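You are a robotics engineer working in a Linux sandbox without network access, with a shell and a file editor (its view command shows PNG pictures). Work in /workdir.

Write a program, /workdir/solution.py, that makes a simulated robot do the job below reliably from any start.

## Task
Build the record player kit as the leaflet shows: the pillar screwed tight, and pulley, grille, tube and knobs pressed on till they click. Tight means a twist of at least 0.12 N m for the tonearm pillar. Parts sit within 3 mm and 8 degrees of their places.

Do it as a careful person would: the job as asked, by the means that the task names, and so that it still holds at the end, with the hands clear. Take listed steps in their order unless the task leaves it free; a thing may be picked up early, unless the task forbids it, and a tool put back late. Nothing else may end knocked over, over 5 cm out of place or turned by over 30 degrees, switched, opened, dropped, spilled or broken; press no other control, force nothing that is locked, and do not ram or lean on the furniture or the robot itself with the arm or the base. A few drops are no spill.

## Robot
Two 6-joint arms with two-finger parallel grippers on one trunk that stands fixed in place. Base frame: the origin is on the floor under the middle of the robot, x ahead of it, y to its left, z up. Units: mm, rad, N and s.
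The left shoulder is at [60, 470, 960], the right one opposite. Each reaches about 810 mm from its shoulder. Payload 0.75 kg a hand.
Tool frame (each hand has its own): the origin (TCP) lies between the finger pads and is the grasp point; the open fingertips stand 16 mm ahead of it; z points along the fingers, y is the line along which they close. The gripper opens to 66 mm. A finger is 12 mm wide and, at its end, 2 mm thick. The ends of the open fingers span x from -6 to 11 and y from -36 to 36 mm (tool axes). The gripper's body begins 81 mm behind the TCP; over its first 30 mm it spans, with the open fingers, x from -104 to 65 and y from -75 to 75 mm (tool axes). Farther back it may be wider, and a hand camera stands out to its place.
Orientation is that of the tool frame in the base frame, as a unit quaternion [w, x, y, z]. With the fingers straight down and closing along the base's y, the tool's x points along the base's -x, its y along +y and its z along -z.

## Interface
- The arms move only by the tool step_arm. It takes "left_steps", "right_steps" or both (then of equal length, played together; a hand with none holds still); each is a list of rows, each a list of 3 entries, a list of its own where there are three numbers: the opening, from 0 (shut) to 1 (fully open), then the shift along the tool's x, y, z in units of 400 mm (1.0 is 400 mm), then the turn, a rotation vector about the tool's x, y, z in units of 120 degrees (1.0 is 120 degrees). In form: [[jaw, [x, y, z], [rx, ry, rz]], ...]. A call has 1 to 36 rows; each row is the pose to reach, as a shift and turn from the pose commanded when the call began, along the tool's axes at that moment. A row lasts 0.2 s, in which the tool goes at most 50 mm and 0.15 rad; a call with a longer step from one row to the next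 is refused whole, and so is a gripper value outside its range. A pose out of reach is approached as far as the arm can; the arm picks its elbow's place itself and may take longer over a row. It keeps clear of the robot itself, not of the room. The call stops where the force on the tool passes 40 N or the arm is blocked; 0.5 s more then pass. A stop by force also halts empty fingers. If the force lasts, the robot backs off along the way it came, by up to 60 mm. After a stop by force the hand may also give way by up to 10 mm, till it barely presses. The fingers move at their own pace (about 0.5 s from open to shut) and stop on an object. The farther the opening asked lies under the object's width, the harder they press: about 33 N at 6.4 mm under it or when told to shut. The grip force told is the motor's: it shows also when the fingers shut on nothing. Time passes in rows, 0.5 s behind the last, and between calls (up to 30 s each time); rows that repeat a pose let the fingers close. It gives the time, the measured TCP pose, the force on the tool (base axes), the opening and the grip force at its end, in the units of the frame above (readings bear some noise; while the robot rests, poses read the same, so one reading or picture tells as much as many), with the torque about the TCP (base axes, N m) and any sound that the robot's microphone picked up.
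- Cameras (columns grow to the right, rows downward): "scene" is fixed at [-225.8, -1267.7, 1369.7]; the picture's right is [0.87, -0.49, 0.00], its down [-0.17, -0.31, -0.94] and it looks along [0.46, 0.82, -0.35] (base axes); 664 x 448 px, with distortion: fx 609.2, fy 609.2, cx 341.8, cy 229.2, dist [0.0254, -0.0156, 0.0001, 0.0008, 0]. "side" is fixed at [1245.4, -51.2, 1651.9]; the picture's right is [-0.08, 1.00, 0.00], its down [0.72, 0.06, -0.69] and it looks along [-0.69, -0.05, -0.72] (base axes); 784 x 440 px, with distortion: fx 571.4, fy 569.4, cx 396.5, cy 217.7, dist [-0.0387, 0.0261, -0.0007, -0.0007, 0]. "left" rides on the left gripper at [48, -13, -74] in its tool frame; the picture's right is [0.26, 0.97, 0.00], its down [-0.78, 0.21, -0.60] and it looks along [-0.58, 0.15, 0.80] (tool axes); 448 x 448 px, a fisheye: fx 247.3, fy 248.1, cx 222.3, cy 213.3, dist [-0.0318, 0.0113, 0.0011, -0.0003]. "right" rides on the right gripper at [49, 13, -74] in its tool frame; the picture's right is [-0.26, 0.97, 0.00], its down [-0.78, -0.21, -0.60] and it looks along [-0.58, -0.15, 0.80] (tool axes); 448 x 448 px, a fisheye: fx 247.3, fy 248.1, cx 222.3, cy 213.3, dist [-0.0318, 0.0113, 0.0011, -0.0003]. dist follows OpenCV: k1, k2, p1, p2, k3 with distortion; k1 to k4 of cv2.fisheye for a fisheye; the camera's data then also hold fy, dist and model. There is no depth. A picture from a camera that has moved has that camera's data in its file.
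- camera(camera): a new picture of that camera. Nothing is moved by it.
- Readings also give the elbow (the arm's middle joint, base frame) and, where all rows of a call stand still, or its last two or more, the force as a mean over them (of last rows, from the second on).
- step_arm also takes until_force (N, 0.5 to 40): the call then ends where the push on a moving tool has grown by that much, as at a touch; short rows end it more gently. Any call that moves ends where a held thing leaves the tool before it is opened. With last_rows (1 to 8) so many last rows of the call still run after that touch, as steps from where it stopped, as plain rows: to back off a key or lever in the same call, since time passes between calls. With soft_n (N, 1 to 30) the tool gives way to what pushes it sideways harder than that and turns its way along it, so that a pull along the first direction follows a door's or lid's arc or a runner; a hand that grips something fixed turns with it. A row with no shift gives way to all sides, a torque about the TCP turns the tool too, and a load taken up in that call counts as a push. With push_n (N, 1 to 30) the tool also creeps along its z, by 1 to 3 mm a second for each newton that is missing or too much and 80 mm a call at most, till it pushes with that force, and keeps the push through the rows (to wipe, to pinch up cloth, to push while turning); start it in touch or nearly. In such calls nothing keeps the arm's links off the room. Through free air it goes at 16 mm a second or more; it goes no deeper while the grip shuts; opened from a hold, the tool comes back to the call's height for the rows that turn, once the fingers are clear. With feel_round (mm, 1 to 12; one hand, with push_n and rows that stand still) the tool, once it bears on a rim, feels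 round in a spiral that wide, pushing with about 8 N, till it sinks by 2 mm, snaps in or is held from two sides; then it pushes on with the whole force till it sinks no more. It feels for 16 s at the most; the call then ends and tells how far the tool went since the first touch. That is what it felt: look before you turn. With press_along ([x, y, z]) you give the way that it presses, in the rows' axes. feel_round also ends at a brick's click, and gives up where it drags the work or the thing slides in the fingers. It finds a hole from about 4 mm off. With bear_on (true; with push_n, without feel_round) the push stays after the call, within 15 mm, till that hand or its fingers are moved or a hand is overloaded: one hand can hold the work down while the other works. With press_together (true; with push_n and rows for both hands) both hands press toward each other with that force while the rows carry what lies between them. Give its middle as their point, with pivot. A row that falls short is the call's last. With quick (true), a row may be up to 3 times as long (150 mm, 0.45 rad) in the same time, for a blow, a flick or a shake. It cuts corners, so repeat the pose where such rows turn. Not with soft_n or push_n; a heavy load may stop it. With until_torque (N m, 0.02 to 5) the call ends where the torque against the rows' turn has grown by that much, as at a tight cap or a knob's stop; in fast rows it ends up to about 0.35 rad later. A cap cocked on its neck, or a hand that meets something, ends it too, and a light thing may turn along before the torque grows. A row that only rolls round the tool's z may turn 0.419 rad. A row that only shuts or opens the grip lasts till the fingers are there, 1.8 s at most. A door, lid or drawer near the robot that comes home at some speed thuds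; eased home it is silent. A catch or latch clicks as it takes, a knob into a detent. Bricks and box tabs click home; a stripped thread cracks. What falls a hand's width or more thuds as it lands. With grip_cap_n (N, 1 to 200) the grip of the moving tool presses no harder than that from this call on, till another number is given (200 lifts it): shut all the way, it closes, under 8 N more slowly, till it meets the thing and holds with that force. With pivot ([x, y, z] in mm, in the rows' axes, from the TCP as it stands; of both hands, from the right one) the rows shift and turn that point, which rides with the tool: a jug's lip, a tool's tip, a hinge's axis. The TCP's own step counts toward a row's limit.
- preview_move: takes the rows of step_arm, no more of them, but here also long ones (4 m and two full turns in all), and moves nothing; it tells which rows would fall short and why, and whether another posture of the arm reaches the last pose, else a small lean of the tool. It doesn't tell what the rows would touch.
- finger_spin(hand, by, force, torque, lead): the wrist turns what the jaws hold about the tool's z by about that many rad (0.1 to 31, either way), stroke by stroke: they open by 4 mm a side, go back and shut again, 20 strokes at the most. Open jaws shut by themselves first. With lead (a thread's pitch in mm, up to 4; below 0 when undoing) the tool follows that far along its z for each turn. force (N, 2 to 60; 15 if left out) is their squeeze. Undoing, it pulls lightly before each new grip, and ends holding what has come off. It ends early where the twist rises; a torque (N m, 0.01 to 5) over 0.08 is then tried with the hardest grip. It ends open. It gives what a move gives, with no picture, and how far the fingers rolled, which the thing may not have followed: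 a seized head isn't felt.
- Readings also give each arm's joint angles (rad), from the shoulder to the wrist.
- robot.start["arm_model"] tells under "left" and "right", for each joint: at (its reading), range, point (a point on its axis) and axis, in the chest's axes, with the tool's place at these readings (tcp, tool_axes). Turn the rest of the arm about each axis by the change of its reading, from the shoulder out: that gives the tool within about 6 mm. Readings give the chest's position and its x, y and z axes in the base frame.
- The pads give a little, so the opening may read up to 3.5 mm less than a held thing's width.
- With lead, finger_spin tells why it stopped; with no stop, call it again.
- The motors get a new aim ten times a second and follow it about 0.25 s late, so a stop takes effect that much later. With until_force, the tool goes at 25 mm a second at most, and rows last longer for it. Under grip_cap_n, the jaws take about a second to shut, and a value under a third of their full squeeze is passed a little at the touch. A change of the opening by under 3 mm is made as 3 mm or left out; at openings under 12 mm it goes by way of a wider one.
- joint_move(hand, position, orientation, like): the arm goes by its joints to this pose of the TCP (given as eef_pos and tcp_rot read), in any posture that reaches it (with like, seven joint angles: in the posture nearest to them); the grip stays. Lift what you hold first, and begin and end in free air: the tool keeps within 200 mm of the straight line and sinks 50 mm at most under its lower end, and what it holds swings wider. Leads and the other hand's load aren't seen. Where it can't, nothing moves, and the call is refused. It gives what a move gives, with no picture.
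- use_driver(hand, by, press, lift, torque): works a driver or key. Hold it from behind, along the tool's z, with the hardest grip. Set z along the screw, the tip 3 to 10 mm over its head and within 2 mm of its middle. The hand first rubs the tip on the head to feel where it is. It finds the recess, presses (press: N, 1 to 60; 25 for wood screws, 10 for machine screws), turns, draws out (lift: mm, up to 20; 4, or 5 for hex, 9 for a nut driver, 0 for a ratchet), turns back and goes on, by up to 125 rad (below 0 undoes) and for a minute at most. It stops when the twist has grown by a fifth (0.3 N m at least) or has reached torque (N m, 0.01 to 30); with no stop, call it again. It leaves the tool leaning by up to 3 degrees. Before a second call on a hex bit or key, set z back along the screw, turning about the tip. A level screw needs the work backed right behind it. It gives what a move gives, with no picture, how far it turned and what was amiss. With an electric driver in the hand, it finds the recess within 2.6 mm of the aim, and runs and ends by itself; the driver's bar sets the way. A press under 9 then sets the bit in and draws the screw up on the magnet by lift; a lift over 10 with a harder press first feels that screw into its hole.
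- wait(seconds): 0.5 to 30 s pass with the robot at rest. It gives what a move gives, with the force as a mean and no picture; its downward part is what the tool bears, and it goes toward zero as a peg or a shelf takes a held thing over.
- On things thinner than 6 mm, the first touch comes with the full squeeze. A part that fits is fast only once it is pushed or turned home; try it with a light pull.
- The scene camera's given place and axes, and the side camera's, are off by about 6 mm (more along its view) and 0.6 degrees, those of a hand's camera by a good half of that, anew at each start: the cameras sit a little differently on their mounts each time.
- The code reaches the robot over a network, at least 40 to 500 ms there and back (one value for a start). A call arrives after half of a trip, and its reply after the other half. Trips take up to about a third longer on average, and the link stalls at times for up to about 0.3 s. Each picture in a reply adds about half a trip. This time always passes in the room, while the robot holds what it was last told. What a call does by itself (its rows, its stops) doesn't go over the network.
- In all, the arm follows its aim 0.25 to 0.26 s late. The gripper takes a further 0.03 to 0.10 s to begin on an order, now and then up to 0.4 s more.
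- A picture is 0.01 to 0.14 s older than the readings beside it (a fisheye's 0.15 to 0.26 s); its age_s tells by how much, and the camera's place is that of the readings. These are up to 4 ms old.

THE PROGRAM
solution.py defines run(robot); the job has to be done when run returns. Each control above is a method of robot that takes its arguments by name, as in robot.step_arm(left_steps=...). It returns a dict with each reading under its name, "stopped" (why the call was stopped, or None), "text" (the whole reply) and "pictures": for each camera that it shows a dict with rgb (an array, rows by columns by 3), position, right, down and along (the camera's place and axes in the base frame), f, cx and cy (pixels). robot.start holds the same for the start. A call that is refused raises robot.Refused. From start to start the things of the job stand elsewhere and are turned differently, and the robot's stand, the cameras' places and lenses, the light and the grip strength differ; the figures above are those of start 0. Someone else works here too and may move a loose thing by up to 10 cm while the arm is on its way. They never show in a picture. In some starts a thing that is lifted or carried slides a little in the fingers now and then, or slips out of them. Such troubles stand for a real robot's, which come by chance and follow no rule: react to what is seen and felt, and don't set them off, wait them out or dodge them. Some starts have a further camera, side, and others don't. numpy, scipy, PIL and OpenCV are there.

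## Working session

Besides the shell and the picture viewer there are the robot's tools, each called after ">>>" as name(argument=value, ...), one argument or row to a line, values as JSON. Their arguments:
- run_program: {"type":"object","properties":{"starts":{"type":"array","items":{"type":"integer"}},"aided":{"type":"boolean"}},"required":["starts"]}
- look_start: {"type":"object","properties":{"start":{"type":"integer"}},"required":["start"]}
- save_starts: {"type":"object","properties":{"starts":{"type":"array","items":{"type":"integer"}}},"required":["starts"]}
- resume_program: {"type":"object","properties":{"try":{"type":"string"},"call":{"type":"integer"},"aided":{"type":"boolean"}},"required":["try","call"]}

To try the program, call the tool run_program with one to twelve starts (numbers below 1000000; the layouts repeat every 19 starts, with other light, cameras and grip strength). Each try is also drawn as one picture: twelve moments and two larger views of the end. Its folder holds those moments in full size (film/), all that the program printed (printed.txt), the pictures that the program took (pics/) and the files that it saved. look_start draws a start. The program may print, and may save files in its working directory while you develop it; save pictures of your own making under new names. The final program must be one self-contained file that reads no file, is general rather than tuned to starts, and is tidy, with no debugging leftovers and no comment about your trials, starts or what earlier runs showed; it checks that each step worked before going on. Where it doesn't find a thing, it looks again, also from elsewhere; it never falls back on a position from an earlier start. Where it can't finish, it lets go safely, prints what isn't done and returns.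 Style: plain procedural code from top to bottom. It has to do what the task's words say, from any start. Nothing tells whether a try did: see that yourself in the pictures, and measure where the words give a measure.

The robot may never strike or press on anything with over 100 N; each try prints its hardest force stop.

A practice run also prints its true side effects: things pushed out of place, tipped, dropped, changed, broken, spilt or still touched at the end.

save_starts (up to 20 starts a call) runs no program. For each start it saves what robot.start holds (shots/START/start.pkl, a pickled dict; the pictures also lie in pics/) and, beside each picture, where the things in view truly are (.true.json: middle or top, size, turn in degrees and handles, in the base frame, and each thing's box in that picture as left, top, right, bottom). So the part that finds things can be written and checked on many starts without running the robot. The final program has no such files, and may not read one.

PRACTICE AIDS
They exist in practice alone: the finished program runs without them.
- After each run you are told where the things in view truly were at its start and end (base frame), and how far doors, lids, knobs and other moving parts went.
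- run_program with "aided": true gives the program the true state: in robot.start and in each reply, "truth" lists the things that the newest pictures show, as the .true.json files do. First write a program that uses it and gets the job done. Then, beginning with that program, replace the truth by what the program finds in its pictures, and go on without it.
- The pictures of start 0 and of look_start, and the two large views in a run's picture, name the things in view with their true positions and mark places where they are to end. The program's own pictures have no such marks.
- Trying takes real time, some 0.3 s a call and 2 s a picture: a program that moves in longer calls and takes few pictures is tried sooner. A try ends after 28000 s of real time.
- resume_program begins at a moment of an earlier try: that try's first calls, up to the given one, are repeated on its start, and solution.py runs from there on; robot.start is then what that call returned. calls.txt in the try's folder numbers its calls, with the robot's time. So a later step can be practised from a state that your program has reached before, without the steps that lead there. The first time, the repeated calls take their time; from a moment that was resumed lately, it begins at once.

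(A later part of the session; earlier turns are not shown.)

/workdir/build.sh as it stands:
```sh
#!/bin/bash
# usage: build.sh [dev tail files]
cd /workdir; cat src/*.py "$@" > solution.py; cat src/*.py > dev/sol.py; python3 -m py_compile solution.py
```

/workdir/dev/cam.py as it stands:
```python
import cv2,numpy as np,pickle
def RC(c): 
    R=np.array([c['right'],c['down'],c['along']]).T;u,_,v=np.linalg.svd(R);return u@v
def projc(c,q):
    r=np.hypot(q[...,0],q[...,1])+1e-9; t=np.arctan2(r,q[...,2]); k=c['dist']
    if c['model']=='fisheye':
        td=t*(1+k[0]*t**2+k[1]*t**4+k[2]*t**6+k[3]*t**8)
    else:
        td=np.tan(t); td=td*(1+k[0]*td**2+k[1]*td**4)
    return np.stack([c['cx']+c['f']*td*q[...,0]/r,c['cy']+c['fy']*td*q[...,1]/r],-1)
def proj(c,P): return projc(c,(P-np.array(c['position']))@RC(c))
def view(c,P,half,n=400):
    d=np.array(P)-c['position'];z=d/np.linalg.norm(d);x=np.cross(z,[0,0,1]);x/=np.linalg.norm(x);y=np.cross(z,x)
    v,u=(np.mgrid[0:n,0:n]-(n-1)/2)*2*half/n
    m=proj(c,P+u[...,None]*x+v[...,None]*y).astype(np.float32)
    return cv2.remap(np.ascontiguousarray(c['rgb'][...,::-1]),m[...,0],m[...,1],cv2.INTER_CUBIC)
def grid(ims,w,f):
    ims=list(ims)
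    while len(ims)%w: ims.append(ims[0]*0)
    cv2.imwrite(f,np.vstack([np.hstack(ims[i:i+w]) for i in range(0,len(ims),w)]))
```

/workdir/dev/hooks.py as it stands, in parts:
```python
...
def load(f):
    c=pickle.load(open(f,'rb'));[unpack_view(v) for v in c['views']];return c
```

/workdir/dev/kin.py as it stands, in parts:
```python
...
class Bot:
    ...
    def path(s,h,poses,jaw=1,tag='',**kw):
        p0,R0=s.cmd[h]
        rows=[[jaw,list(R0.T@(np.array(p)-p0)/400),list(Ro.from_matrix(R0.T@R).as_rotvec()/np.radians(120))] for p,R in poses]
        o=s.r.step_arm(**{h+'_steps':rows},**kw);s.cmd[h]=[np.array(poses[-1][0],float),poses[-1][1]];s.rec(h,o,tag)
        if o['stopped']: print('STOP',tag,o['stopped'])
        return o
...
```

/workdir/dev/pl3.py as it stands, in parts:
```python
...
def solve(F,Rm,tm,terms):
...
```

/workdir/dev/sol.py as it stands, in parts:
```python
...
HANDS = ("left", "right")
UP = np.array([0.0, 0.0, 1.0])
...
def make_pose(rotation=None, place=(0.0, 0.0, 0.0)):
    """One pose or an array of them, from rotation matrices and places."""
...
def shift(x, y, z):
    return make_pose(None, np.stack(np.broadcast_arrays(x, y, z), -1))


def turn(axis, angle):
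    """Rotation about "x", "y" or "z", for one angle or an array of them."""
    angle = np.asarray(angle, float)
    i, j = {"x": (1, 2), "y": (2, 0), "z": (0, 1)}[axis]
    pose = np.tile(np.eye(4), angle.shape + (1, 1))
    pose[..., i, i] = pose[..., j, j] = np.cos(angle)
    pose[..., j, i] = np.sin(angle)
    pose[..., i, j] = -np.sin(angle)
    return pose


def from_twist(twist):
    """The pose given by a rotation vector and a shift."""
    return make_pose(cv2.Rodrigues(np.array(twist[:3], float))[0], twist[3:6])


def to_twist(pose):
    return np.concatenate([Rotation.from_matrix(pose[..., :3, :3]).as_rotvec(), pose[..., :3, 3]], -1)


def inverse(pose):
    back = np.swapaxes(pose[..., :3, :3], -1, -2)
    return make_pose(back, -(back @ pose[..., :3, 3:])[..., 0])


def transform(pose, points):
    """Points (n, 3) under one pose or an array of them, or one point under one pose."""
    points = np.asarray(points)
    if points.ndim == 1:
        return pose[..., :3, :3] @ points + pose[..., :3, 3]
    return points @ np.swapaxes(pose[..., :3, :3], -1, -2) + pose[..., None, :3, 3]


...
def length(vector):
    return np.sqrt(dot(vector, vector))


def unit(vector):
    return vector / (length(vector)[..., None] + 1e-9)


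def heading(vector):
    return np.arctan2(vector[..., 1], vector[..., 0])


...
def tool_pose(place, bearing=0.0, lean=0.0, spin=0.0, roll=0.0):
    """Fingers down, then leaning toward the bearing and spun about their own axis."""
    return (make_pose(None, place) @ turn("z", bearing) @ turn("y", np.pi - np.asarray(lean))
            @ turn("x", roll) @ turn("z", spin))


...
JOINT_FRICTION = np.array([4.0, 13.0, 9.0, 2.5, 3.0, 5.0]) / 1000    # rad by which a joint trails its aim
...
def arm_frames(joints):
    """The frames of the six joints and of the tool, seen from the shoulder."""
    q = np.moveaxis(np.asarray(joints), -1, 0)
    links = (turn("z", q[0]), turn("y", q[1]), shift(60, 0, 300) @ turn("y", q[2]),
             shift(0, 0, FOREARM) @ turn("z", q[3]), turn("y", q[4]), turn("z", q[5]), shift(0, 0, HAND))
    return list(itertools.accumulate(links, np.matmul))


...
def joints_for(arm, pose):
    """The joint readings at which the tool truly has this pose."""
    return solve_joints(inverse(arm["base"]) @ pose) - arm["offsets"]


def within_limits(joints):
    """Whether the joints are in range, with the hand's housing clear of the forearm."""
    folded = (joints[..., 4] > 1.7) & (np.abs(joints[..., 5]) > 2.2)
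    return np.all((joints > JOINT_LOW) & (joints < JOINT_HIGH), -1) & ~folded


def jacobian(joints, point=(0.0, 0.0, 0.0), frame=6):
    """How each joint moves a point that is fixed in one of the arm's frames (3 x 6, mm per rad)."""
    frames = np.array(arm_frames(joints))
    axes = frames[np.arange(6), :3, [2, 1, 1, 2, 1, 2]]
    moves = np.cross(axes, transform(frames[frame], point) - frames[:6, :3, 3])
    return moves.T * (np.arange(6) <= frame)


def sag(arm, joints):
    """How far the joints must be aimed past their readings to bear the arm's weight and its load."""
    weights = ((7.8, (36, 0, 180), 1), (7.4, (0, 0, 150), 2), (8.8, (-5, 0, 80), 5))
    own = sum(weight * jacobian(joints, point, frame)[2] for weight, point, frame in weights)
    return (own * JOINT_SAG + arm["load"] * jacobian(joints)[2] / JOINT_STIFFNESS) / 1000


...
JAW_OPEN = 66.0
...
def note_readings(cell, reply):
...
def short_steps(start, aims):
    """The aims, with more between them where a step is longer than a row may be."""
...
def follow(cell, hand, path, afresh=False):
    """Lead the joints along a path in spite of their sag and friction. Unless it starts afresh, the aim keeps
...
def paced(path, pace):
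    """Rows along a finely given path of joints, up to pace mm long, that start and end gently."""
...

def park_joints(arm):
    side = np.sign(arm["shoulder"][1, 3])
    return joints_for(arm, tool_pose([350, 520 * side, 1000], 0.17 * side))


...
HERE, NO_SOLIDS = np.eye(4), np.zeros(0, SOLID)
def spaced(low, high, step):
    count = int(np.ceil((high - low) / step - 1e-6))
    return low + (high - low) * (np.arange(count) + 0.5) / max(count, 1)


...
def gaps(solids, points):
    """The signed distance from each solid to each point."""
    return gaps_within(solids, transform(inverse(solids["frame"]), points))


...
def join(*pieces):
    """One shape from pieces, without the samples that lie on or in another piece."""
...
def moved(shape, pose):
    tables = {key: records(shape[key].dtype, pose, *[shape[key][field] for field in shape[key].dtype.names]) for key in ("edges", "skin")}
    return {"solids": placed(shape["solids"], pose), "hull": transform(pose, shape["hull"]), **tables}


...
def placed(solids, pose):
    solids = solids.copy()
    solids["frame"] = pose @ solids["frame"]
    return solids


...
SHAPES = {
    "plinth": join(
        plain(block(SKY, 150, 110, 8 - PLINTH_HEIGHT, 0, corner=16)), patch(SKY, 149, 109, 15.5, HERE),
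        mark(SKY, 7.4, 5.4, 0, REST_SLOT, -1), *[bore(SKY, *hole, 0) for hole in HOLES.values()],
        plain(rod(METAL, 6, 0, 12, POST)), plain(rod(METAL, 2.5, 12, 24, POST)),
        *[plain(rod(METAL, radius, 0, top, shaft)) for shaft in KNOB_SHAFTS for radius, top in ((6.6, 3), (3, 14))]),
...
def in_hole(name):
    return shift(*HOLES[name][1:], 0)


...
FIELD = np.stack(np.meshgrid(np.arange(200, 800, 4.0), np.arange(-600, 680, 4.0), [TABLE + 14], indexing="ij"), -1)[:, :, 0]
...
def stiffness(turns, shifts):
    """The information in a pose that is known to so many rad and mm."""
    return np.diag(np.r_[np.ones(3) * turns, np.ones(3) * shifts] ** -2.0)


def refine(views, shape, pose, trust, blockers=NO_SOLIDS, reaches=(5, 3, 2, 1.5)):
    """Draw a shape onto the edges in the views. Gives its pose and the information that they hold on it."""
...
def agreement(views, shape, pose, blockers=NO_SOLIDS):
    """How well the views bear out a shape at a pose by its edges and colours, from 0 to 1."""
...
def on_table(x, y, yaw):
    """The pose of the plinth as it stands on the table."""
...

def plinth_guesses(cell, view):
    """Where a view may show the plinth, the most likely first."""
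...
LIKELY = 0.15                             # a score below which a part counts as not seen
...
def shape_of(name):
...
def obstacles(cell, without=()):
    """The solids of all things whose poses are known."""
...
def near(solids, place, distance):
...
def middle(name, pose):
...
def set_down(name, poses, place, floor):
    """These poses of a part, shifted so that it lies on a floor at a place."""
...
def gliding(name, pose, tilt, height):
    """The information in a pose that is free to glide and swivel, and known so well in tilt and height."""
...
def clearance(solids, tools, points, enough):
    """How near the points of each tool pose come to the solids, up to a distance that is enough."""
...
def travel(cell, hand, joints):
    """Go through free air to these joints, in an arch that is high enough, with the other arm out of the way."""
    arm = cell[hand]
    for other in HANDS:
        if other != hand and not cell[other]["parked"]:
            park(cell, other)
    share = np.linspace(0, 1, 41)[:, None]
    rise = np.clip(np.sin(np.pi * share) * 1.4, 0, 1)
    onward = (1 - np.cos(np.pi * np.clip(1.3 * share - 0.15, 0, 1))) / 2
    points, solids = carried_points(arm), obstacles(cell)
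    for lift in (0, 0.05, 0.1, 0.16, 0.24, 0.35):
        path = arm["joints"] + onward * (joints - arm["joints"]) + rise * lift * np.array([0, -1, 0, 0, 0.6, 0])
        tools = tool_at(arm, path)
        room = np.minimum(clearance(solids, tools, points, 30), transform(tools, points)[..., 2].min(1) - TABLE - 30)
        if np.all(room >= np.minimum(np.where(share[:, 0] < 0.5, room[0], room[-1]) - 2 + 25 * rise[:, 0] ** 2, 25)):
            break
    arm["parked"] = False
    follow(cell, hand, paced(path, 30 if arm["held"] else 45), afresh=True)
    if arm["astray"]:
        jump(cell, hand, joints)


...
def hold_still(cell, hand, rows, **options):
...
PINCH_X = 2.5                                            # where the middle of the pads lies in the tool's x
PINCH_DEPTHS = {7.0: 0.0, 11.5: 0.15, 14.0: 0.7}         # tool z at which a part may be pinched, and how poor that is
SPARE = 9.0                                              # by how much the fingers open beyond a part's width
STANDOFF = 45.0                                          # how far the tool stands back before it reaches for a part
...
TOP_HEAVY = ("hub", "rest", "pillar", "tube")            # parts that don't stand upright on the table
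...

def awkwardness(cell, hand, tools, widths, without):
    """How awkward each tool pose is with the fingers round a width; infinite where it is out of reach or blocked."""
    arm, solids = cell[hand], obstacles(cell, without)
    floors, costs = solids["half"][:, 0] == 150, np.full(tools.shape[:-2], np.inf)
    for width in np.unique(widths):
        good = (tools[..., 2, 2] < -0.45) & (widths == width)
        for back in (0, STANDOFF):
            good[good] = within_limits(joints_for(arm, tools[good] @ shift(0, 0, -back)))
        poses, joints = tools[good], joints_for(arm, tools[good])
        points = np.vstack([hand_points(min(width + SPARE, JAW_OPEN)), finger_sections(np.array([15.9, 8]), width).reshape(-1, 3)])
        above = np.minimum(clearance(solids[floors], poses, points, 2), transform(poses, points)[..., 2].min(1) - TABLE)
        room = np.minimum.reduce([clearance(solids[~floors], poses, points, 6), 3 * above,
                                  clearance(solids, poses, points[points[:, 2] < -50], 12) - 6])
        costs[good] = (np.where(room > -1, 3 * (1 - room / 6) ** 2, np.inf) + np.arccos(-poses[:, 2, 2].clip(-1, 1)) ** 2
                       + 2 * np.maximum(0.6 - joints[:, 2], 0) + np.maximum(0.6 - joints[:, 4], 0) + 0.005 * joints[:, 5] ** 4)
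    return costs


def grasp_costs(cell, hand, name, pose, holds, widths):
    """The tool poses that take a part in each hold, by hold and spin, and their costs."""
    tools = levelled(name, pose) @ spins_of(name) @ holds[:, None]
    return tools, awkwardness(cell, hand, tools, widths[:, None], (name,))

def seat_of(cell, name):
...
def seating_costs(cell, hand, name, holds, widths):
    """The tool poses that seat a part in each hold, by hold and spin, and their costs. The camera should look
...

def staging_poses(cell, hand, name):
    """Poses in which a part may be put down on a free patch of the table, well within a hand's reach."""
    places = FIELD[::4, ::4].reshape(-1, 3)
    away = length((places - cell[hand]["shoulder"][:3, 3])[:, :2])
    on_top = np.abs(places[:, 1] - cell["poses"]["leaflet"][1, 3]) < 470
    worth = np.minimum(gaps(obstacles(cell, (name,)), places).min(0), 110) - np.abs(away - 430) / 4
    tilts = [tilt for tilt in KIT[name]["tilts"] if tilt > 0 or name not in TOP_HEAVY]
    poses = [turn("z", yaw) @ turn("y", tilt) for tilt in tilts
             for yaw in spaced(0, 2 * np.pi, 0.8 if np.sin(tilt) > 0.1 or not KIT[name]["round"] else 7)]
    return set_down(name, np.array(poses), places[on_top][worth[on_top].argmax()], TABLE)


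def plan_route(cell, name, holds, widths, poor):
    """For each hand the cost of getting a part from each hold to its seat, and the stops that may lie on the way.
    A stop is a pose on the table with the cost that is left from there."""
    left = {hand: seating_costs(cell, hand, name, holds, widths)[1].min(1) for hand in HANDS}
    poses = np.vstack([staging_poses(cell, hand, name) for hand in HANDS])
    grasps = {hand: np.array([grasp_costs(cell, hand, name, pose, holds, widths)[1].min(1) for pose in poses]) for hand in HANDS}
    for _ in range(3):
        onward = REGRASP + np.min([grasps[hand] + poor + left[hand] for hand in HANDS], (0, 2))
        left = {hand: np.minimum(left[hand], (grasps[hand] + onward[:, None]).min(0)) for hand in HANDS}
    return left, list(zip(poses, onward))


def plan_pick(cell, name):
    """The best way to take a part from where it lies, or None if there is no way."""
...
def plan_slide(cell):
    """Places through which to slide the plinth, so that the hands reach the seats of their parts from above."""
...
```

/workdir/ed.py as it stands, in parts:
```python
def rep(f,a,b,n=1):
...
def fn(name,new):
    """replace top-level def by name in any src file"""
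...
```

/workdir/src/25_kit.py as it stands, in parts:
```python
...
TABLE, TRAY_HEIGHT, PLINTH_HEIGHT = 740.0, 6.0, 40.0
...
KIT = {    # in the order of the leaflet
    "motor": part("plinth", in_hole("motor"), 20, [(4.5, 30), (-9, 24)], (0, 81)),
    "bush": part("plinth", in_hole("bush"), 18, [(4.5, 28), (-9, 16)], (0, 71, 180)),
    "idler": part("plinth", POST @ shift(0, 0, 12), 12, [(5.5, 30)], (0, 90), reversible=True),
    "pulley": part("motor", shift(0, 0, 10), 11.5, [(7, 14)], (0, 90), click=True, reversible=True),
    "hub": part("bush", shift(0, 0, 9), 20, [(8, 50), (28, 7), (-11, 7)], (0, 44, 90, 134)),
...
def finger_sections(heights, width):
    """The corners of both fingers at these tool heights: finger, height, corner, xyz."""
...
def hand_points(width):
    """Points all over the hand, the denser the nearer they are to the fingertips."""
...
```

View /workdir/start0/pics/000_side.png

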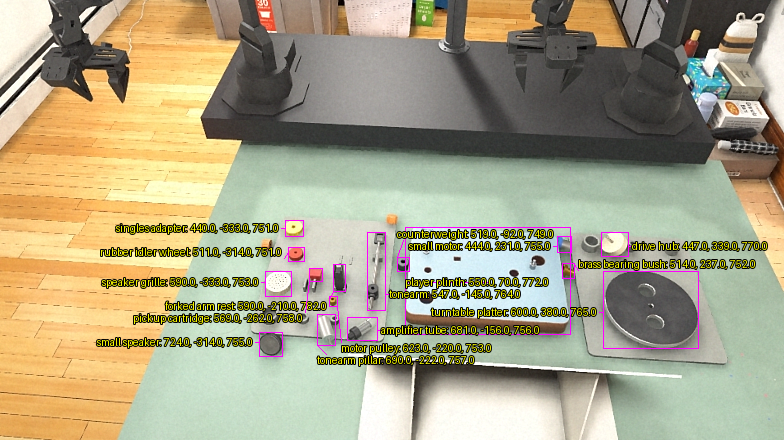

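```bash
cd /workdir && python3 - <<'E'
from ed import *
fn('awkwardness','''
def awkwardness(cell, hand, tools, widths, without):
    """How awkward each tool pose is with the fingers round a width; infinite where it is out of reach or blocked.
    The open fingers may rest on the floor."""
    arm, solids = cell[hand], obstacles(cell, without)
    floors, costs = solids["half"][:, 0] == 150, np.full(tools.shape[:-2], np.inf)
    for width in np.unique(widths):
        good = (tools[..., 2, 2] < -0.45) & (widths == width)
        for back in (0, STANDOFF):
            good[good] = within_limits(joints_for(arm, tools[good] @ shift(0, 0, -back)))
        poses, joints = tools[good], joints_for(arm, tools[good])
        spread, tips = hand_points(min(width + SPARE, JAW_OPEN)), finger_sections(np.array([15.9, 8]), width).reshape(-1, 3)
        spread_height, tip_height, body_height = (
            np.minimum(clearance(solids[floors], poses, points, 12), transform(poses, points)[..., 2].min(1) - TABLE)
            for points in (spread[spread[:, 2] > 0], tips, spread[spread[:, 2] < -35]))
        room = np.minimum.reduce([clearance(solids[~floors], poses, np.vstack([spread, tips]), 6), body_height - 4,
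                                  clearance(solids[~floors], poses, spread[spread[:, 2] < -50], 10) - 4])
        costs[good] = (np.where((room > -1) & (tip_height > -0.3), 3 * (1 - room / 6) ** 2, np.inf)
                       + 0.3 * np.maximum(1.5 - spread_height, 0) + np.arccos(-poses[:, 2, 2].clip(-1, 1)) ** 2
                       + 2 * np.maximum(0.6 - joints[:, 2], 0) + np.maximum(0.6 - joints[:, 4], 0) + 0.005 * joints[:, 5] ** 4)
    return costs
''')
rep('60','{7.0: 0.0, 11.5: 0.15, 14.0: 0.7}         #','{7: 0, 11.5: 0.15, 14: 0.7, 15.5: 2}     #')
fn('staging_poses','''
def staging_poses(cell, hands, name):
    """Poses in which a part may be put down on a free patch of the table, well within the reach of these hands."""
    places = FIELD[::4, ::4].reshape(-1, 3)
    away = np.max([length((places - cell[hand]["shoulder"][:3, 3])[:, :2]) for hand in hands], 0)
    on_top = np.abs(places[:, 1] - cell["poses"]["leaflet"][1, 3]) < 470
    worth = np.minimum(gaps(obstacles(cell, (name,)), places).min(0), 110) - np.abs(away - 430) / 4 - np.maximum(away - 660, 0)
    tilts = [tilt for tilt in KIT[name]["tilts"] if tilt > 0 or name not in TOP_HEAVY]
    poses = [turn("z", yaw) @ turn("y", tilt) for tilt in tilts
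             for yaw in spaced(0, 2 * np.pi, 0.8 if np.sin(tilt) > 0.1 or not KIT[name]["round"] else 7)]
    return set_down(name, np.array(poses), places[on_top][worth[on_top].argmax()], TABLE)
''')
rep('60','[staging_poses(cell, hand, name) for hand in HANDS]','[staging_poses(cell, hands, name) for hands in (HANDS[:1], HANDS[1:], HANDS)]')
s=open('src/25_kit.py').read().split('\n')
i=[k for k,l in enumerate(s) if l.startswith('    "idler": part')][0]
s[i],s[i+1]=s[i+1],s[i];open('src/25_kit.py','w').write('\n'.join(s))
E
./build.sh; cd dev; export OMP_NUM_THREADS=1; (python3 t11.py 0 1 2 3 4 5 6 7 8 > /tmp/a.txt &  python3 t11.py 9 10 11 12 13 14 15 16 17 18 > /tmp/b.txt; wait); cat /tmp/a.txt /tmp/b.txt
python3 - <<'E'
import pickle,glob
f=glob.glob('/workdir/shots/*/start.pkl')[0];s=pickle.load(open(f,'rb'));print(s['arm_model']['right']['range'])
E
```

```text
0 11s slide [296.  48.] 0s; pulley 2.5+0.5 p22; pillar 0.2+4.6 p120; tube 1.8+1.1 p60; speaker 0.3+3.6 p83; knob 2 1.0+0.8 p38
1 6s slide [296. -64.] 0s; tube 1.1+4.3 p97
2 9s slide [344. -80.] 0s; platter 0.8+0.3 p0; pillar 0.0+4.2 p98; counterweight?; tube 0.0+4.3 p98; speaker 0.1+2.3 p23; knob 1 0.7+2.1 p45
3 12s slide [308. -48.] 0s; bush 1.8+5.5 p120; hub 0.2+4.0 p112; pillar 3.9+1.1 p60
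4 7s slide [356. -32.] 0s; bush 1.4+5.4 p120; hub 0.8+1.0 p52; tube 0.5+5.0 p128
5 6s slide [296.  48.] 0s; pulley 4.2+0.6 p30; pillar 0.6+4.2 p112; tube 2.0+0.8 p52
6 15s slide [356. -16.] 0s; motor 0.0+3.9 p83; pulley 1.2+4.1 p120; hub 0.3+4.1 p113; tube 1.4+6.9 p83
7 15s slide [344. -16.] 0s; hub 0.2+4.1 p113; pillar 0.1+4.2 p90; cartridge 0.8+5.6 p120; tube 1.1+3.1 p45
8 7s slide [296.  96.] 0s; motor 1.4+0.6 p45; pulley 0.3+1.7 p30; idler 0.5+0.7 p38; pillar 3.4+4.1 p90; tonearm 1.9+1.9 p45; cartridge 0.6+0.6 p30; TUBE NONE(d740 t97)
9 11s slide [320.  64.] 0s; pillar 3.3+0.5 p38; tonearm 0.4+8.1 p15; counterweight 1.3+0.2 p68; cartridge 0.5+0.6 p30; tube 2.2+4.2 p90; speaker 0.2+3.4 p23; grille 0.2+3.8 p23; knob 1 0.3+3.5 p22; knob 2 0.2+3.3 p23
10 8s slide [356. -96.] 0s; bush 1.3+5.4 p120; platter 1.1+0.3 p15; pillar 2.0+0.8 p52; tube 2.1+0.8 p52
11 10s slide [296.  48.] 0s; hub 0.5+4.6 p135; PILLAR NONE(d675 t89); tube 0.5+4.5 p120
12 8s slide [296. -16.] 0s; motor 1.3+0.0 p0; pillar 0.1+4.3 p105; tube 0.1+4.3 p90
13 8s slide [296. -48.] 0s; pillar 1.9+4.2 p83; CARTRIDGE NONE(d701 t74); tube 1.0+4.3 p90; speaker 0.2+3.7 p83
14 4s slide [296. -48.] 0s; tube 0.3+4.3 p105
15 7s slide [296.   0.] 0s; motor 1.0+2.2 p60; pulley 1.3+3.5 p52; pillar 0.5+1.1 p60; tube 0.4+4.3 p113
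16 5s slide None 1s; pulley 0.3+4.9 p82; idler 0.2+3.2 p0; platter 1.2+0.3 p15; adapter 0.8+1.1 p45; pillar 0.6+0.9 p52; tonearm 0.6+0.5 p38; counterweight 2.6+1.5 p75; speaker 1.1+0.8 p38; grille 0.3+1.4 p30
17 10s slide [296. -64.] 0s; motor 0.2+3.9 p75; pillar 0.1+4.0 p90; CARTRIDGE NONE(d677 t73); tube 2.0+4.1 p98
18 7s slide [344. -16.] 0s; cartridge 1.6+0.1 p15; tube 0.3+7.0 p68
[[-3.05433, 3.05433], [-1.81514, 1.22173], [0.0, 0.0], [0.03491, 3.10669], [-3.05433, 3.05433], [-1.8326, 2.19911], [-3.05433, 3.05433]]
```

```bash
cd /workdir && df -h . | tail -1 && du -sh runs dev && python3 - <<'E'
from ed import *
fn('play','''
def rows_to(arm, aims):
    """The rows that take an arm's aim through these joints."""
    moves = to_twist(inverse(arm_frames(arm["aim"])[-1]) @ arm_frames(aims)[-1])
    arm["aim"] = aims[-1]
    return [[float(np.clip(arm["jaw"] / JAW_OPEN, 0, 1)), (move[3:] / 400).tolist(), (move[:3] / np.radians(120)).tolist()]
            for move in moves]


def step(cell, aims, **options):
    """One call that takes one arm or both through their aims. Tells whether all rows ran."""
    rows = {hand + "_steps": rows_to(cell[hand], aims[hand]) for hand in aims}
    note_readings(cell, cell["robot"].step_arm(**rows, **options))
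    if cell["reply"]["stopped"] or "push_n" in options:
        for hand in aims:
            lose_aim(cell[hand])
    return not cell["reply"]["stopped"]


def lose_aim(arm):
    """Guess an aim that the robot has changed by itself."""
    arm["aim"], arm["astray"] = arm["joints"] + sag(arm, arm["joints"]), True


def play(cell, hand, aims, **options):
    """Aim an arm's joints row by row. Tells whether all rows ran."""
    steps = short_steps(cell[hand]["aim"], aims)
    return all(step(cell, {hand: chunk}, **options) for chunk in np.array_split(steps, -(-len(steps) // 36)))
''')
fn('follow','''
def aims_along(arm, path, afresh=False):
    """The aims that lead the joints along a path in spite of their sag and friction. Unless they start afresh,
    they keep whatever lead the aim has on the joints beyond these two."""
    aims, last = [], arm["joints"]
    lead = 0 if afresh else arm["aim"] - last - sag(arm, last) - JOINT_FRICTION * arm["way"]
    for joints in path:
        arm["way"] = np.clip(arm["way"] + (joints - last) / 0.0004, -1, 1)
        aims.append(joints + lead + sag(arm, joints) + JOINT_FRICTION * arm["way"])
        last = joints
    return aims
''')
fn('park_joints','''
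def straight_path(arm, goal, count=21):
    """Joints along the straight way from where the tool is to a goal."""
    twist = to_twist(inverse(arm["tool"]) @ goal)
    return joints_for(arm, np.array([arm["tool"] @ from_twist(twist * share) for share in np.linspace(0, 1, count)]))


def glide(cell, hand, goal, pace=20, afresh=False):
    """Lead the tool straight to a pose. Tells whether nothing stopped it."""
    arm = cell[hand]
    return play(cell, hand, aims_along(arm, paced(straight_path(arm, goal), pace), afresh))


def settle(cell, hand, goal, point, axis, tolerance=0.25):
    """Bring a point of the tool in line with its goal along an axis, mainly with the wrist, which sticks least."""
    arm, ease, across = cell[hand], np.array([0, 0, 0.02, 1, 1, 0]), np.eye(3) - np.outer(axis, axis)
    for _ in range(5):
        miss = across @ (transform(goal, point) - transform(arm["tool"], point))
        if length(miss) < tolerance:
            break
        moves = across @ jacobian(arm["joints"] + arm["offsets"], point)
        change = ease * (np.linalg.solve(moves * ease @ moves.T + 20 * np.eye(3), miss) @ moves)
        play(cell, hand, aims_along(arm, [arm["joints"] + change]))


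def park_joints(arm):
    side = np.sign(arm["shoulder"][1, 3])
    return joints_for(arm, tool_pose([350, 520 * side, 1000], 0.17 * side))
''')
rep('50','follow(cell, hand, paced(path, 30 if arm["held"] else 45), afresh=True)','play(cell, hand, aims_along(arm, paced(path, 30 if arm["held"] else 45), afresh=True))')
rep('10','''def turn(axis, angle):''','''def offset(pose, vector):
    """The pose shifted along the base's axes."""
    return make_pose(None, vector) @ pose


def turn(axis, angle):''')
open('src/70_handling.py','w').write('''

# ---------------------------------------------------------------- keeping track of the work

def assembly(cell):
    """The shape of the plinth with the parts that are in place."""
    return join(SHAPES["plinth"], *[moved(shape_of(name), pose) for name, pose in cell["fitted"].items()])


def set_plinth(cell, pose):
    plinth = on_table(*pose[:2, 3], heading(pose[:3, 0]))
    cell["poses"].update({name: plinth @ place for name, place in cell["fitted"].items()}, plinth=plinth)


def track_plinth(cell, view):
    """The pose in which a view shows the plinth, which may have been moved, or None if it doesn't show it."""
    shape, plinth, arm = assembly(cell), cell["poses"]["plinth"], cell[view["hand"]]
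    blockers = placed(shape_of(arm["held"])["solids"], view["tool"] @ arm["held pose"]) if arm["held"] else NO_SOLIDS
    for guess in plinth_guesses(cell, view):
        pose = refine([view], shape, guess, stiffness([0.01, 0.01, 0.05], [10, 10, 3]), blockers, (14, 8, 5, 3, 2, 1.5))[0]
        if agreement([view], shape, pose, blockers) > 0.3:
            set_plinth(cell, pose)
            return pose
    return None


# ---------------------------------------------------------------- sliding the plinth

def hooks_for(cell, stands):
    """For each hand a tool pose, seen from the plinth, with the shut fingertips in one of its two big holes."""
    leans, spins = np.meshgrid(np.arange(0, 0.8, 0.1), np.arange(-1.5, 1.6, 0.25))
    choices = []
    for holes in itertools.permutations(("motor", "speaker")):
        places, total, hooks = [(stands[0] @ in_hole(hole))[:3, 3] for hole in holes], 0, {}
        for hand, place, other in zip(HANDS, places, places[::-1]):
            bearing = heading(place - cell[hand]["shoulder"][:3, 3])
            tools = tool_pose(place - 5 * UP, bearing, leans.ravel(), spins.ravel()) @ shift(-PINCH_X, 0, -9)
            costs = awkwardness(cell, hand, stands[:, None] @ inverse(stands[0]) @ tools, np.zeros(1), ("plinth",)).sum(0)
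            costs += 3 * np.maximum(tools[:, :3, 0] @ unit(place - other), 0) ** 2
            total, hooks[hand] = total + costs.min(), inverse(stands[0]) @ tools[costs.argmin()]
        choices.append((total, hooks))
    total, hooks = min(choices, key=lambda choice: choice[0])
    return hooks if np.isfinite(total) else None


def slide_plinth(cell):
    """Draw the empty plinth into easy reach, with a hand hooked into each of its big holes."""
    poses = cell["poses"]
    stands = np.array([poses["plinth"], *plan_slide(cell)])
    hooks = hooks_for(cell, stands)
    if len(stands) == 1 or not hooks:
        return
    for hand in HANDS:
        cell[hand]["jaw"] = 0
        travel(cell, hand, joints_for(cell[hand], offset(poses["plinth"] @ hooks[hand], 70 * UP)))
        seen = track_plinth(cell, look(cell, hand))
        glide(cell, hand, offset(seen @ hooks[hand], 20 * UP))
        glide(cell, hand, seen @ hooks[hand], 10)
        hooks[hand] = inverse(poses["plinth"]) @ seen @ hooks[hand]
        cell[hand]["parked"] = True
    for start, end in zip(stands, stands[1:]):
        for stand in np.linspace(start, end, int(length(end[:3, 3] - start[:3, 3]) / 20) + 2)[1:]:
            step(cell, {hand: aims_along(cell[hand], straight_path(cell[hand], stand @ hooks[hand], 5)[1:]) for hand in HANDS})
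    step(cell, {hand: aims_along(cell[hand], [cell[hand]["joints"]] * 2, afresh=True) for hand in HANDS})
    for hand in HANDS:
        glide(cell, hand, offset(cell[hand]["tool"], 90 * UP), afresh=True)
        cell[hand]["parked"] = False
    set_plinth(cell, stands[-1])
    track_plinth(cell, look(cell, "left"))


# ---------------------------------------------------------------- handling parts

def nearest(poses, pose):
    """The one of some poses that is turned most like a given one."""
    return poses[np.sum(poses[:, :3, :3] * pose[:3, :3], (1, 2)).argmax()]


def set_jaw(cell, hand, opening):
    cell[hand]["jaw"] = opening
    hold_still(cell, hand, 2)


def pick_up(cell, name, plan):
    """Look closely at a part and take it as planned. Tells whether it is in the hand."""
    hand, shape, expected = plan["hand"], shape_of(name), cell["poses"][name]
    arm = cell[hand]
    arm["jaw"] = JAW_OPEN
    travel(cell, hand, joints_for(arm, plan["tool"] @ shift(0, 0, -STANDOFF)))
    view = look(cell, hand)
    others = near(obstacles(cell, (name, "left tray", "right tray")), middle(name, expected), 120)
    seen = refine([view], shape, expected, gliding(name, expected, 0.02, 2), others, (12, 8, 5, 3, 2, 1.5))[0]
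    if agreement([view], shape, seen, others) < LIKELY:
        del cell["poses"][name]
        return False
    tool = seen @ inverse(expected) @ plan["tool"]
    arm["jaw"] = plan["width"] + SPARE
    glide(cell, hand, tool @ shift(0, 0, -20))
    settle(cell, hand, tool, [PINCH_X, 0, 12], tool[:3, 2], 0.7)
    glide(cell, hand, tool, 10)
    set_jaw(cell, hand, 0)
    arm["held"], arm["held pose"], arm["grip"] = name, inverse(plan["hold"]), plan["width"]
    del cell["poses"][name]
    glide(cell, hand, offset(arm["tool"], 40 * UP), 12)
    return holding(arm)


def holding(arm):
    """Whether the fingers still stand as far apart as the part in them is wide."""
    return -4.5 < arm["width"] - arm["grip"] < 3


def sight_held(cell, view):
    """Correct where the held part lies in the hand. Gives how well the view bears that out."""
    arm = cell[view["hand"]]
    shape, pose = shape_of(arm["held"]), arm["held pose"]
    pinch = shift(-PINCH_X, 0, -10) @ pose
    lever = np.kron(np.eye(2), pinch[:3, :3])
    lever[3:, :3] = np.cross(pinch[:3, 3], pinch[:3, :3].T).T
    trust = lever.T @ stiffness([0.02, 0.1, 0.02], [2, 0.4, 2]) @ lever
    seen = refine([view], shape, view["tool"] @ pose, trust, reaches=(12, 8, 5, 3, 2, 1.5))[0]
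    arm["held pose"] = inverse(view["tool"]) @ seen
    return agreement([view], shape, seen)


def put_in(cell, hand, name):
    arm, kit = cell[hand], KIT[name]
    tools, costs = seating_costs(cell, hand, name, inverse(arm["held pose"])[None], np.array([arm["grip"]]))
    place = inverse(cell["poses"]["plinth"]) @ tools[0, costs.argmin()] @ arm["held pose"]
    axis = seat_of(cell, name)[:3, 2]
    travel(cell, hand, joints_for(arm, offset(tools[0, costs.argmin()], (kit["depth"] + 40) * axis)))
    for gap in (5, 3):
        view = look(cell, hand)
        sight_held(cell, view)
        tool = track_plinth(cell, view) @ place @ inverse(arm["held pose"])
        glide(cell, hand, offset(tool, (kit["depth"] + gap) * axis), 12)
        settle(cell, hand, tool, arm["held pose"][:3, 3], axis)
    glide(cell, hand, tool, 5)
    print("left to go", (inverse(tool @ arm["held pose"]) @ arm["tool"] @ arm["held pose"])[:3, 3])
    set_jaw(cell, hand, arm["grip"] + SPARE)
    arm["held"], cell["fitted"][name] = None, place
    set_plinth(cell, cell["poses"]["plinth"])
    glide(cell, hand, arm["tool"] @ shift(0, 0, -STANDOFF))
    look(cell, hand)
''')
E
cat > dev/hooks.py <<'E'
import pickle,numpy as np,time,os,glob,json
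np.set_printoptions(precision=1,suppress=True,linewidth=220)
def pv(v):
    m=float(v['rgb'].max());return dict(v,rgb=(v['rgb']*(255/m)+.5).astype(np.uint8),scale=m/255)
def pack(cell,views=True):
    c={k:v for k,v in cell.items() if k not in('robot',)};c['reply']={'clock':cell['reply'].get('clock')}
    c['views']=[v.get('file') or pv(v) for v in cell['views']] if views else []
    for h in('left','right'):
        c[h]=dict(c[h])
        if 'open view' in c[h]: c[h]['open view']={k:v for k,v in c[h]['open view'].items() if k!='rgb'}
    return c
def unpack_view(v):
    if isinstance(v,str): v=dict(pickle.load(open(v,'rb'))['view'],file=v)
    v['rgb']=v['rgb'].astype(np.float32)*np.float32(v['scale']);return v
def load(f):
    c=pickle.load(open(f,'rb'));c['views']=[unpack_view(v) for v in c['views']];return c
IDX='/workdir/dev/index.txt'
def key(c): return [*c['left']['read'][:3,3],*c['right']['read'][:3,3]]
S={'n':0,'truth':{},'t0':time.time()}
def checkpoint(cell,label):
    f=os.path.abspath('ck%d.pkl'%S['arm_n']);pickle.dump(pack(cell),open(f,'wb'))
    open(IDX,'a').write(json.dumps([f,S['arm_n'],key(cell)])+'\n');print('== %s: call %d, clock %.0f, cpu %.0f, real %.0f'%(label,S['arm_n'],cell['reply']['clock'],time.process_time(),time.time()-S['t0']))
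def resume(robot,G):
    st=robot.start
    if st['clock']<1: return None
    k=np.r_[st['left_eef_pos'],st['right_eef_pos']];I=[json.loads(l) for l in open(IDX)];I=[i for i in I if os.path.exists(i[0])][::-1]
    f,n,kk=min(I,key=lambda i:round(np.abs(k-i[2]).sum(),1));print('resume',f,n,np.abs(k-kk).max().round(1));S['n']=S['arm_n']=n
    cell=load(f);cell['robot']=robot;cell.setdefault('fitted',{})
    if '/dev/cell' in f: cell['poses']=pickle.load(open(f.replace('/cell','/found'),'rb'))
    for v in cell['views']: G['place_view'](cell[v['hand']],v)
    G['note_readings'](cell,st);return cell
def wrap(robot,G):
    for m in('step_arm','joint_move','camera','finger_spin','wait','preview_move','use_driver'):
        def mk(m,f):
            def g(**k):
                S['n']+=1;r=f(**k)
                if m not in('camera','preview_move'): S['arm_n']=S['n']
                if m=='camera': S['truth']={t['name']:t for t in r.get('truth',[])}
                extra={a:b for a,b in r.items() if a not in('text','clock','pictures','truth') and not a.startswith(('left_','right_','chest')) and b}
                if extra: print('  #%d %s'%(S['n'],m),extra)
                if m=='finger_spin' or 'push_n' in k: print('  #%d'%S['n'],' | '.join(l for l in r['text'].split('\n') if not l.startswith(('left_','right_','chest','clock'))))
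                return r
            return g
        setattr(robot,m,mk(m,getattr(robot,m)))
    look=G['look']
    def look2(cell,hand):
        v=look(cell,hand);f=os.path.abspath('v%d.pkl'%S['n']);c=pack(cell,False);c.pop('sightings');c.pop('truth',0)
        pickle.dump({'view':pv(v),'cell':c,'truth':S['truth']},open(f,'wb'));v['file']=f;return v
    G['look']=look2
def spy(G,name,fmt):
    f=G[name]
    def g(*a,**k):
        r=f(*a,**k);s=fmt(r,*a,**k)
        if s: print('  #%d %s %s'%(S['n'],name,s))
        return r
    G[name]=g
E
cd dev; python3 - <<'E'
import pickle,json,glob,hooks
o=open('index.txt','w')
for s in range(19):
    c=pickle.load(open(f'cell{s}.pkl','rb'));d=[d for d in glob.glob(f'/workdir/runs/00[789]_start{s}')][0];L=open(d+'/calls.txt').read().strip().split('\n')
    if s==0: print(L[:2],L[-3:])
    n=int(L[-2].split()[0].strip(':.'));o.write(json.dumps([f'/workdir/dev/cell{s}.pkl',n,hooks.key(c)])+'\n');print(d[14:],n,end='; ')
E
cat > tail_a.py <<'E'


def run(robot):
    import sys;sys.path.insert(0,'/workdir/dev');import hooks
    G=globals();hooks.wrap(robot,G);cell=hooks.resume(robot,G)
    tw=lambda p:to_twist(p)*[57.3,57.3,57.3,1,1,1]
    hooks.spy(G,'glide',lambda r,c,h,g,*a,**k:'miss %s F %s'%(c[h]['tool'][:3,3]-g[:3,3],c['reply'][h+'_ft_force']))
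    hooks.spy(G,'settle',lambda r,c,h,g,p,ax,*a:'miss %s'%(transform(c[h]['tool'],p)-transform(g,p)))
    hooks.spy(G,'set_jaw',lambda r,c,h,o:'%s -> %s F%s'%(o,c[h]['width'],c['reply'][h+'_grip_force']))
    hooks.spy(G,'agreement',lambda r,*a:'%.2f'%r)
    hooks.spy(G,'refine',lambda r,v,s,p,*a,**k:'%s'%tw(inverse(p)@r[0]))
    print(cell['poses']['plinth'][:3,3]);slide_plinth(cell);print(tw(cell['poses']['plinth']));hooks.checkpoint(cell,'slid')
    for name in list(KIT)[:2]:
        plan=plan_pick(cell,name)
        if pick_up(cell,name,plan): put_in(cell,plan['hand'],name)
        hooks.checkpoint(cell,name)
E
cd ..; ./build.sh dev/tail_a.py
```

```text
/dev/vda        252G  6.0G   76G   8% /
1.8G	runs
2.7G	dev
['1 2.0 s joint_move', '2 3.5 s joint_move'] ['119 163.9 s step_arm', '120 164.7 s step_arm', '121 164.8 s camera']
007_start0 120; 008_start1 118; 008_start2 119; 008_start3 118; 008_start4 118; 008_start5 119; 008_start6 119; 008_start7 118; 007_start8 119; 008_start9 121; 008_start10 120; 008_start11 118; 009_start12 132; 009_start13 129; 009_start14 130; 009_start15 129; 009_start16 132; 009_start17 129; 009_start18 128; 
```

>>> resume_program(
  try="007_start0",
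  call=120,
  aided=true,
)

```text
start 0: the program crashed; ended at 211 s after 34 calls; force stops 1, the hardest at 42 N; side effects: none; picture: runs/010_start0/film.png
truly, at the start (base frame, mm): player plinth middle [550.0, 70.0, 772.0], turned -90.0 degrees; brass bearing bush middle [514.0, 237.0, 752.0], turned -27.0 degrees; small motor middle [444.0, 231.0, 755.0], turned -3.0 degrees; rubber idler wheel middle [511.0, -314.0, 751.0], turned -91.0 degrees; drive hub middle [447.0, 339.0, 770.0], turned 48.0 degrees; turntable platter middle [600.0, 380.0, 765.0], turned 0.0 degrees; singles adapter middle [440.0, -333.0, 751.0], turned -90.0 degrees; forked arm rest middle [590.0, -210.0, 782.0], turned -90.0 degrees; tonearm middle [547.0, -145.0, 764.0], turned -90.0 degrees; counterweight middle [519.0, -92.0, 749.0], turned -11.0 degrees; pickup cartridge middle [569.0, -262.0, 758.0], turned -180.0 degrees; small speaker middle [724.0, -314.0, 755.0], turned 152.0 degrees; motor pulley middle [623.0, -220.0, 753.0], turned 31.0 degrees; tonearm pillar middle [690.0, -222.0, 757.0], turned 114.0 degrees; speaker grille middle [590.0, -333.0, 753.0], turned -90.0 degrees; amplifier tube middle [681.0, -156.0, 756.0], turned 51.0 degrees
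truly, at the end (base frame, mm): player plinth middle [551.0, 69.0, 772.0], turned -90.0 degrees; brass bearing bush middle [514.0, 237.0, 752.0], turned -27.0 degrees; small motor middle [486.0, 205.0, 796.0], turned 125.0 degrees; rubber idler wheel middle [511.0, -314.0, 751.0], turned -91.0 degrees; drive hub middle [447.0, 339.0, 770.0], turned 48.0 degrees; turntable platter middle [600.0, 380.0, 765.0], turned 0.0 degrees; singles adapter middle [440.0, -333.0, 751.0], turned -90.0 degrees; forked arm rest middle [590.0, -210.0, 782.0], turned -90.0 degrees; tonearm middle [547.0, -145.0, 764.0], turned -90.0 degrees; counterweight middle [519.0, -92.0, 749.0], turned -11.0 degrees; pickup cartridge middle [569.0, -262.0, 758.0], turned -180.0 degrees; small speaker middle [724.0, -314.0, 755.0], turned 152.0 degrees; motor pulley middle [623.0, -220.0, 753.0], turned 31.0 degrees; tonearm pillar middle [690.0, -222.0, 757.0], turned 114.0 degrees; speaker grille middle [590.0, -333.0, 753.0], turned -90.0 degrees; amplifier tube middle [681.0, -156.0, 756.0], turned 51.0 degrees
ar as the arm can': 'row 2 (row 2: joint 2 at its end (1 is at the shoulder); short by 3.0 mm and 0.087 rad)', "left joints allow a turn about the tool's z of": [1.92, -4.014], 'stops so far': '1, the hardest at 42 N'}
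  #149 glide miss [-5.2 -4.8 32.2] F [-8.5, 8.2, 1.2]
left to go [-1.1 -1.  22.2]
  #150 step_arm {"left joints allow a turn about the tool's z of": [1.92, -4.014], 'stops so far': '1, the hardest at 42 N'}
  #150 set_jaw 33.0 -> 32.4 F0.1
  #151 step_arm {"left joints allow a turn about the tool's z of": [2.094, -3.84], 'stops so far': '1, the hardest at 42 N'}
  #151 glide miss [-41.1  41.8 -11.7] F [7.3, -7.2, -2.2]
  #152 step_arm {"left joints allow a turn about the tool's z of": [2.094, -3.84], 'stops so far': '1, the hardest at 42 N'}
== motor: call 152, clock 211, cpu 4, real 48
Traceback (most recent call last):
  File "solution.py", line 1503, in run
    if pick_up(cell,name,plan): put_in(cell,plan['hand'],name)
       ~~~~~~~^^^^^^^^^^^^^^^^
  File "solution.py", line 1421, in pick_up
    travel(cell, hand, joints_for(arm, plan["tool"] @ shift(0, 0, -STANDOFF)))
    ~~~~~~^^^^^^^^^^^^^^^^^^^^^^^^^^^^^^^^^^^^^^^^^^^^^^^^^^^^^^^^^^^^^^^^^^^^
  File "solution.py", line 1085, in travel
    play(cell, hand, aims_along(arm, paced(path, 30 if arm["held"] else 45), afresh=True))
    ~~~~^^^^^^^^^^^^^^^^^^^^^^^^^^^^^^^^^^^^^^^^^^^^^^^^^^^^^^^^^^^^^^^^^^^^^^^^^^^^^^^^^^
  File "solution.py", line 242, in play
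    return all(step(cell, {hand: chunk}, **options) for chunk in np.array_split(steps, -(-len(steps) // 36)))
  File "solution.py", line 242, in <genexpr>
    return all(step(cell, {hand: chunk}, **options) for chunk in np.array_split(steps, -(-len(steps) // 36)))
               ~~~~^^^^^^^^^^^^^^^^^^^^^^^^^^^^^^^^
  File "solution.py", line 227, in step
    note_readings(cell, cell["robot"].step_arm(**rows, **options))
                        ~~~~~~~~~~~~~~~~~~~~~~^^^^^^^^^^^^^^^^^^^
  File "/workdir/dev/hooks.py", line 36, in g
    S['n']+=1;r=f(**k)
                ~^^^^^
Refused: row 7 steps farther than a row can; nothing moved
```

```bash
cd /workdir && sed -i "s/not a.startswith(('left_','right_','chest')) and b}/not a.startswith(('left','right','chest','stops so')) and b}/; s/if not l.startswith(('left_','right_','chest','clock'))/if not l.startswith(('left','right','chest','clock','stops so'))/" dev/hooks.py && grep -v 'step_arm {"left joints[^}]*\(]\|N.\)}$' runs/010_start0/printed.txt | cut -c1-330 | head -60; cd dev; python3 - <<'E'
from dv import *
cell=pickle.load(open('cell0.pkl','rb'));cell['poses']=pickle.load(open('found0.pkl','rb'));cell['fitted']={}
st=np.array([cell['poses']['plinth'],*plan_slide(cell)]);print(st[:,:3,3]);print(hooks_for(cell,st))
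E
```

```text
resume /workdir/dev/cell0.pkl 120 0.3
[551.5  70.7 780. ]
[ -0.   -0.  -90.  551.5  70.7 780. ]
== slid: call 120, clock 165, cpu 1, real 0
  #121 step_arm {"right joints allow a turn about the tool's z of": [2.967, -2.967]}
  #124 refine [ 0.3 -0.4 -0.   0.2 -0.1  0.3]
  #124 agreement 0.30
  #125 glide miss [-1.2  0.9 -1.6] F [1.0, -0.5, 3.0]
  #128 settle miss [ 0.5  0.4 17.2]
  #129 glide miss [ 1.5 -1.8  3. ] F [-3.6, 2.8, 2.2]
  #130 set_jaw 0 -> 26.8 F33.1
  #131 glide miss [ 0.6 -0.1 -0.7] F [-1.6, -0.4, -4.1]
  #132 step_arm {'left hand out of reach, approached as far as the arm can': 'row 24 (row 24: joint 2 at its end (1 is at the shoulder); short by 10.0 mm and 0.122 rad)', "left joints allow a turn about the tool's z of": [2.269, -3.665]}
  #134 refine [-0.8  0.6 -0.1 -1.6 -0.2 -0.6]
  #134 agreement 0.20
  #134 refine [-0.   0.  -0.2  0.6  0.   0.2]
  #134 agreement 0.64
  #135 step_arm {'left hand out of reach, approached as far as the arm can': 'row 2 (row 2: joint 2 at its end (1 is at the shoulder); short by 10.0 mm and 0.035 rad)', "left joints allow a turn about the tool's z of": [2.443, -3.665]}
  #135 glide miss [-25.4  68.1  66.7] F [-2.2, 3.0, -0.2]
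  #140 settle miss [-27.9  -7.8  18.3]
  #142 refine [  0.1 -11.8  -0.1  -1.4   0.5   0.7]
  #142 agreement 0.35
  #142 refine [ 0.2 -0.2  0.1 -0.   0.8  0.4]
  #142 agreement 0.59
  #143 step_arm {'left hand out of reach, approached as far as the arm can': 'row 4 (row 4: joint 2 at its end (1 is at the shoulder); short by 5.0 mm and 0.07 rad)', "left joints allow a turn about the tool's z of": [1.92, -4.014]}
  #143 glide miss [-44.    1.7   5.7] F [2.2, -3.8, 26.7]
  #144 step_arm {'stopped': 'stopped in row 2 (left hand): the force on the tool passed its limit at 42 N (the readings are from after the stop); the commanded pose is now the measured one', "left joints allow a turn about the tool's z of": [1.92, -4.014], 'stops so far': '1, the hardest at 42 N', 'stopped in row 2 (left hand)':
  #148 settle miss [ 0.5 -0.7 22.6]
  #149 step_arm {'left hand out of reach, approached as far as the arm can': 'row 2 (row 2: joint 2 at its end (1 is at the shoulder); short by 3.0 mm and 0.087 rad)', "left joints allow a turn about the tool's z of": [1.92, -4.014], 'stops so far': '1, the hardest at 42 N'}
  #149 glide miss [-5.2 -4.8 32.2] F [-8.5, 8.2, 1.2]
left to go [-1.1 -1.  22.2]
  #150 set_jaw 33.0 -> 32.4 F0.1
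  #151 glide miss [-41.1  41.8 -11.7] F [7.3, -7.2, -2.2]
== motor: call 152, clock 211, cpu 4, real 48
Traceback (most recent call last):
  File "solution.py", line 1503, in run
    if pick_up(cell,name,plan): put_in(cell,plan['hand'],name)
       ~~~~~~~^^^^^^^^^^^^^^^^
  File "solution.py", line 1421, in pick_up
    travel(cell, hand, joints_for(arm, plan["tool"] @ shift(0, 0, -STANDOFF)))
    ~~~~~~^^^^^^^^^^^^^^^^^^^^^^^^^^^^^^^^^^^^^^^^^^^^^^^^^^^^^^^^^^^^^^^^^^^^
  File "solution.py", line 1085, in travel
    play(cell, hand, aims_along(arm, paced(path, 30 if arm["held"] else 45), afresh=True))
    ~~~~^^^^^^^^^^^^^^^^^^^^^^^^^^^^^^^^^^^^^^^^^^^^^^^^^^^^^^^^^^^^^^^^^^^^^^^^^^^^^^^^^^
  File "solution.py", line 242, in play
    return all(step(cell, {hand: chunk}, **options) for chunk in np.array_split(steps, -(-len(steps) // 36)))
  File "solution.py", line 242, in <genexpr>
    return all(step(cell, {hand: chunk}, **options) for chunk in np.array_split(steps, -(-len(steps) // 36)))
               ~~~~^^^^^^^^^^^^^^^^^^^^^^^^^^^^^^^^
  File "solution.py", line 227, in step
    note_readings(cell, cell["robot"].step_arm(**rows, **options))
                        ~~~~~~~~~~~~~~~~~~~~~~^^^^^^^^^^^^^^^^^^^
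  File "/workdir/dev/hooks.py", line 36, in g
    S['n']+=1;r=f(**k)
                ~^^^^^
[[551.54  70.68 780.  ]
 [423.77  70.68 780.  ]
 [296.    70.68 780.  ]
 [296.    48.   780.  ]]
None
```

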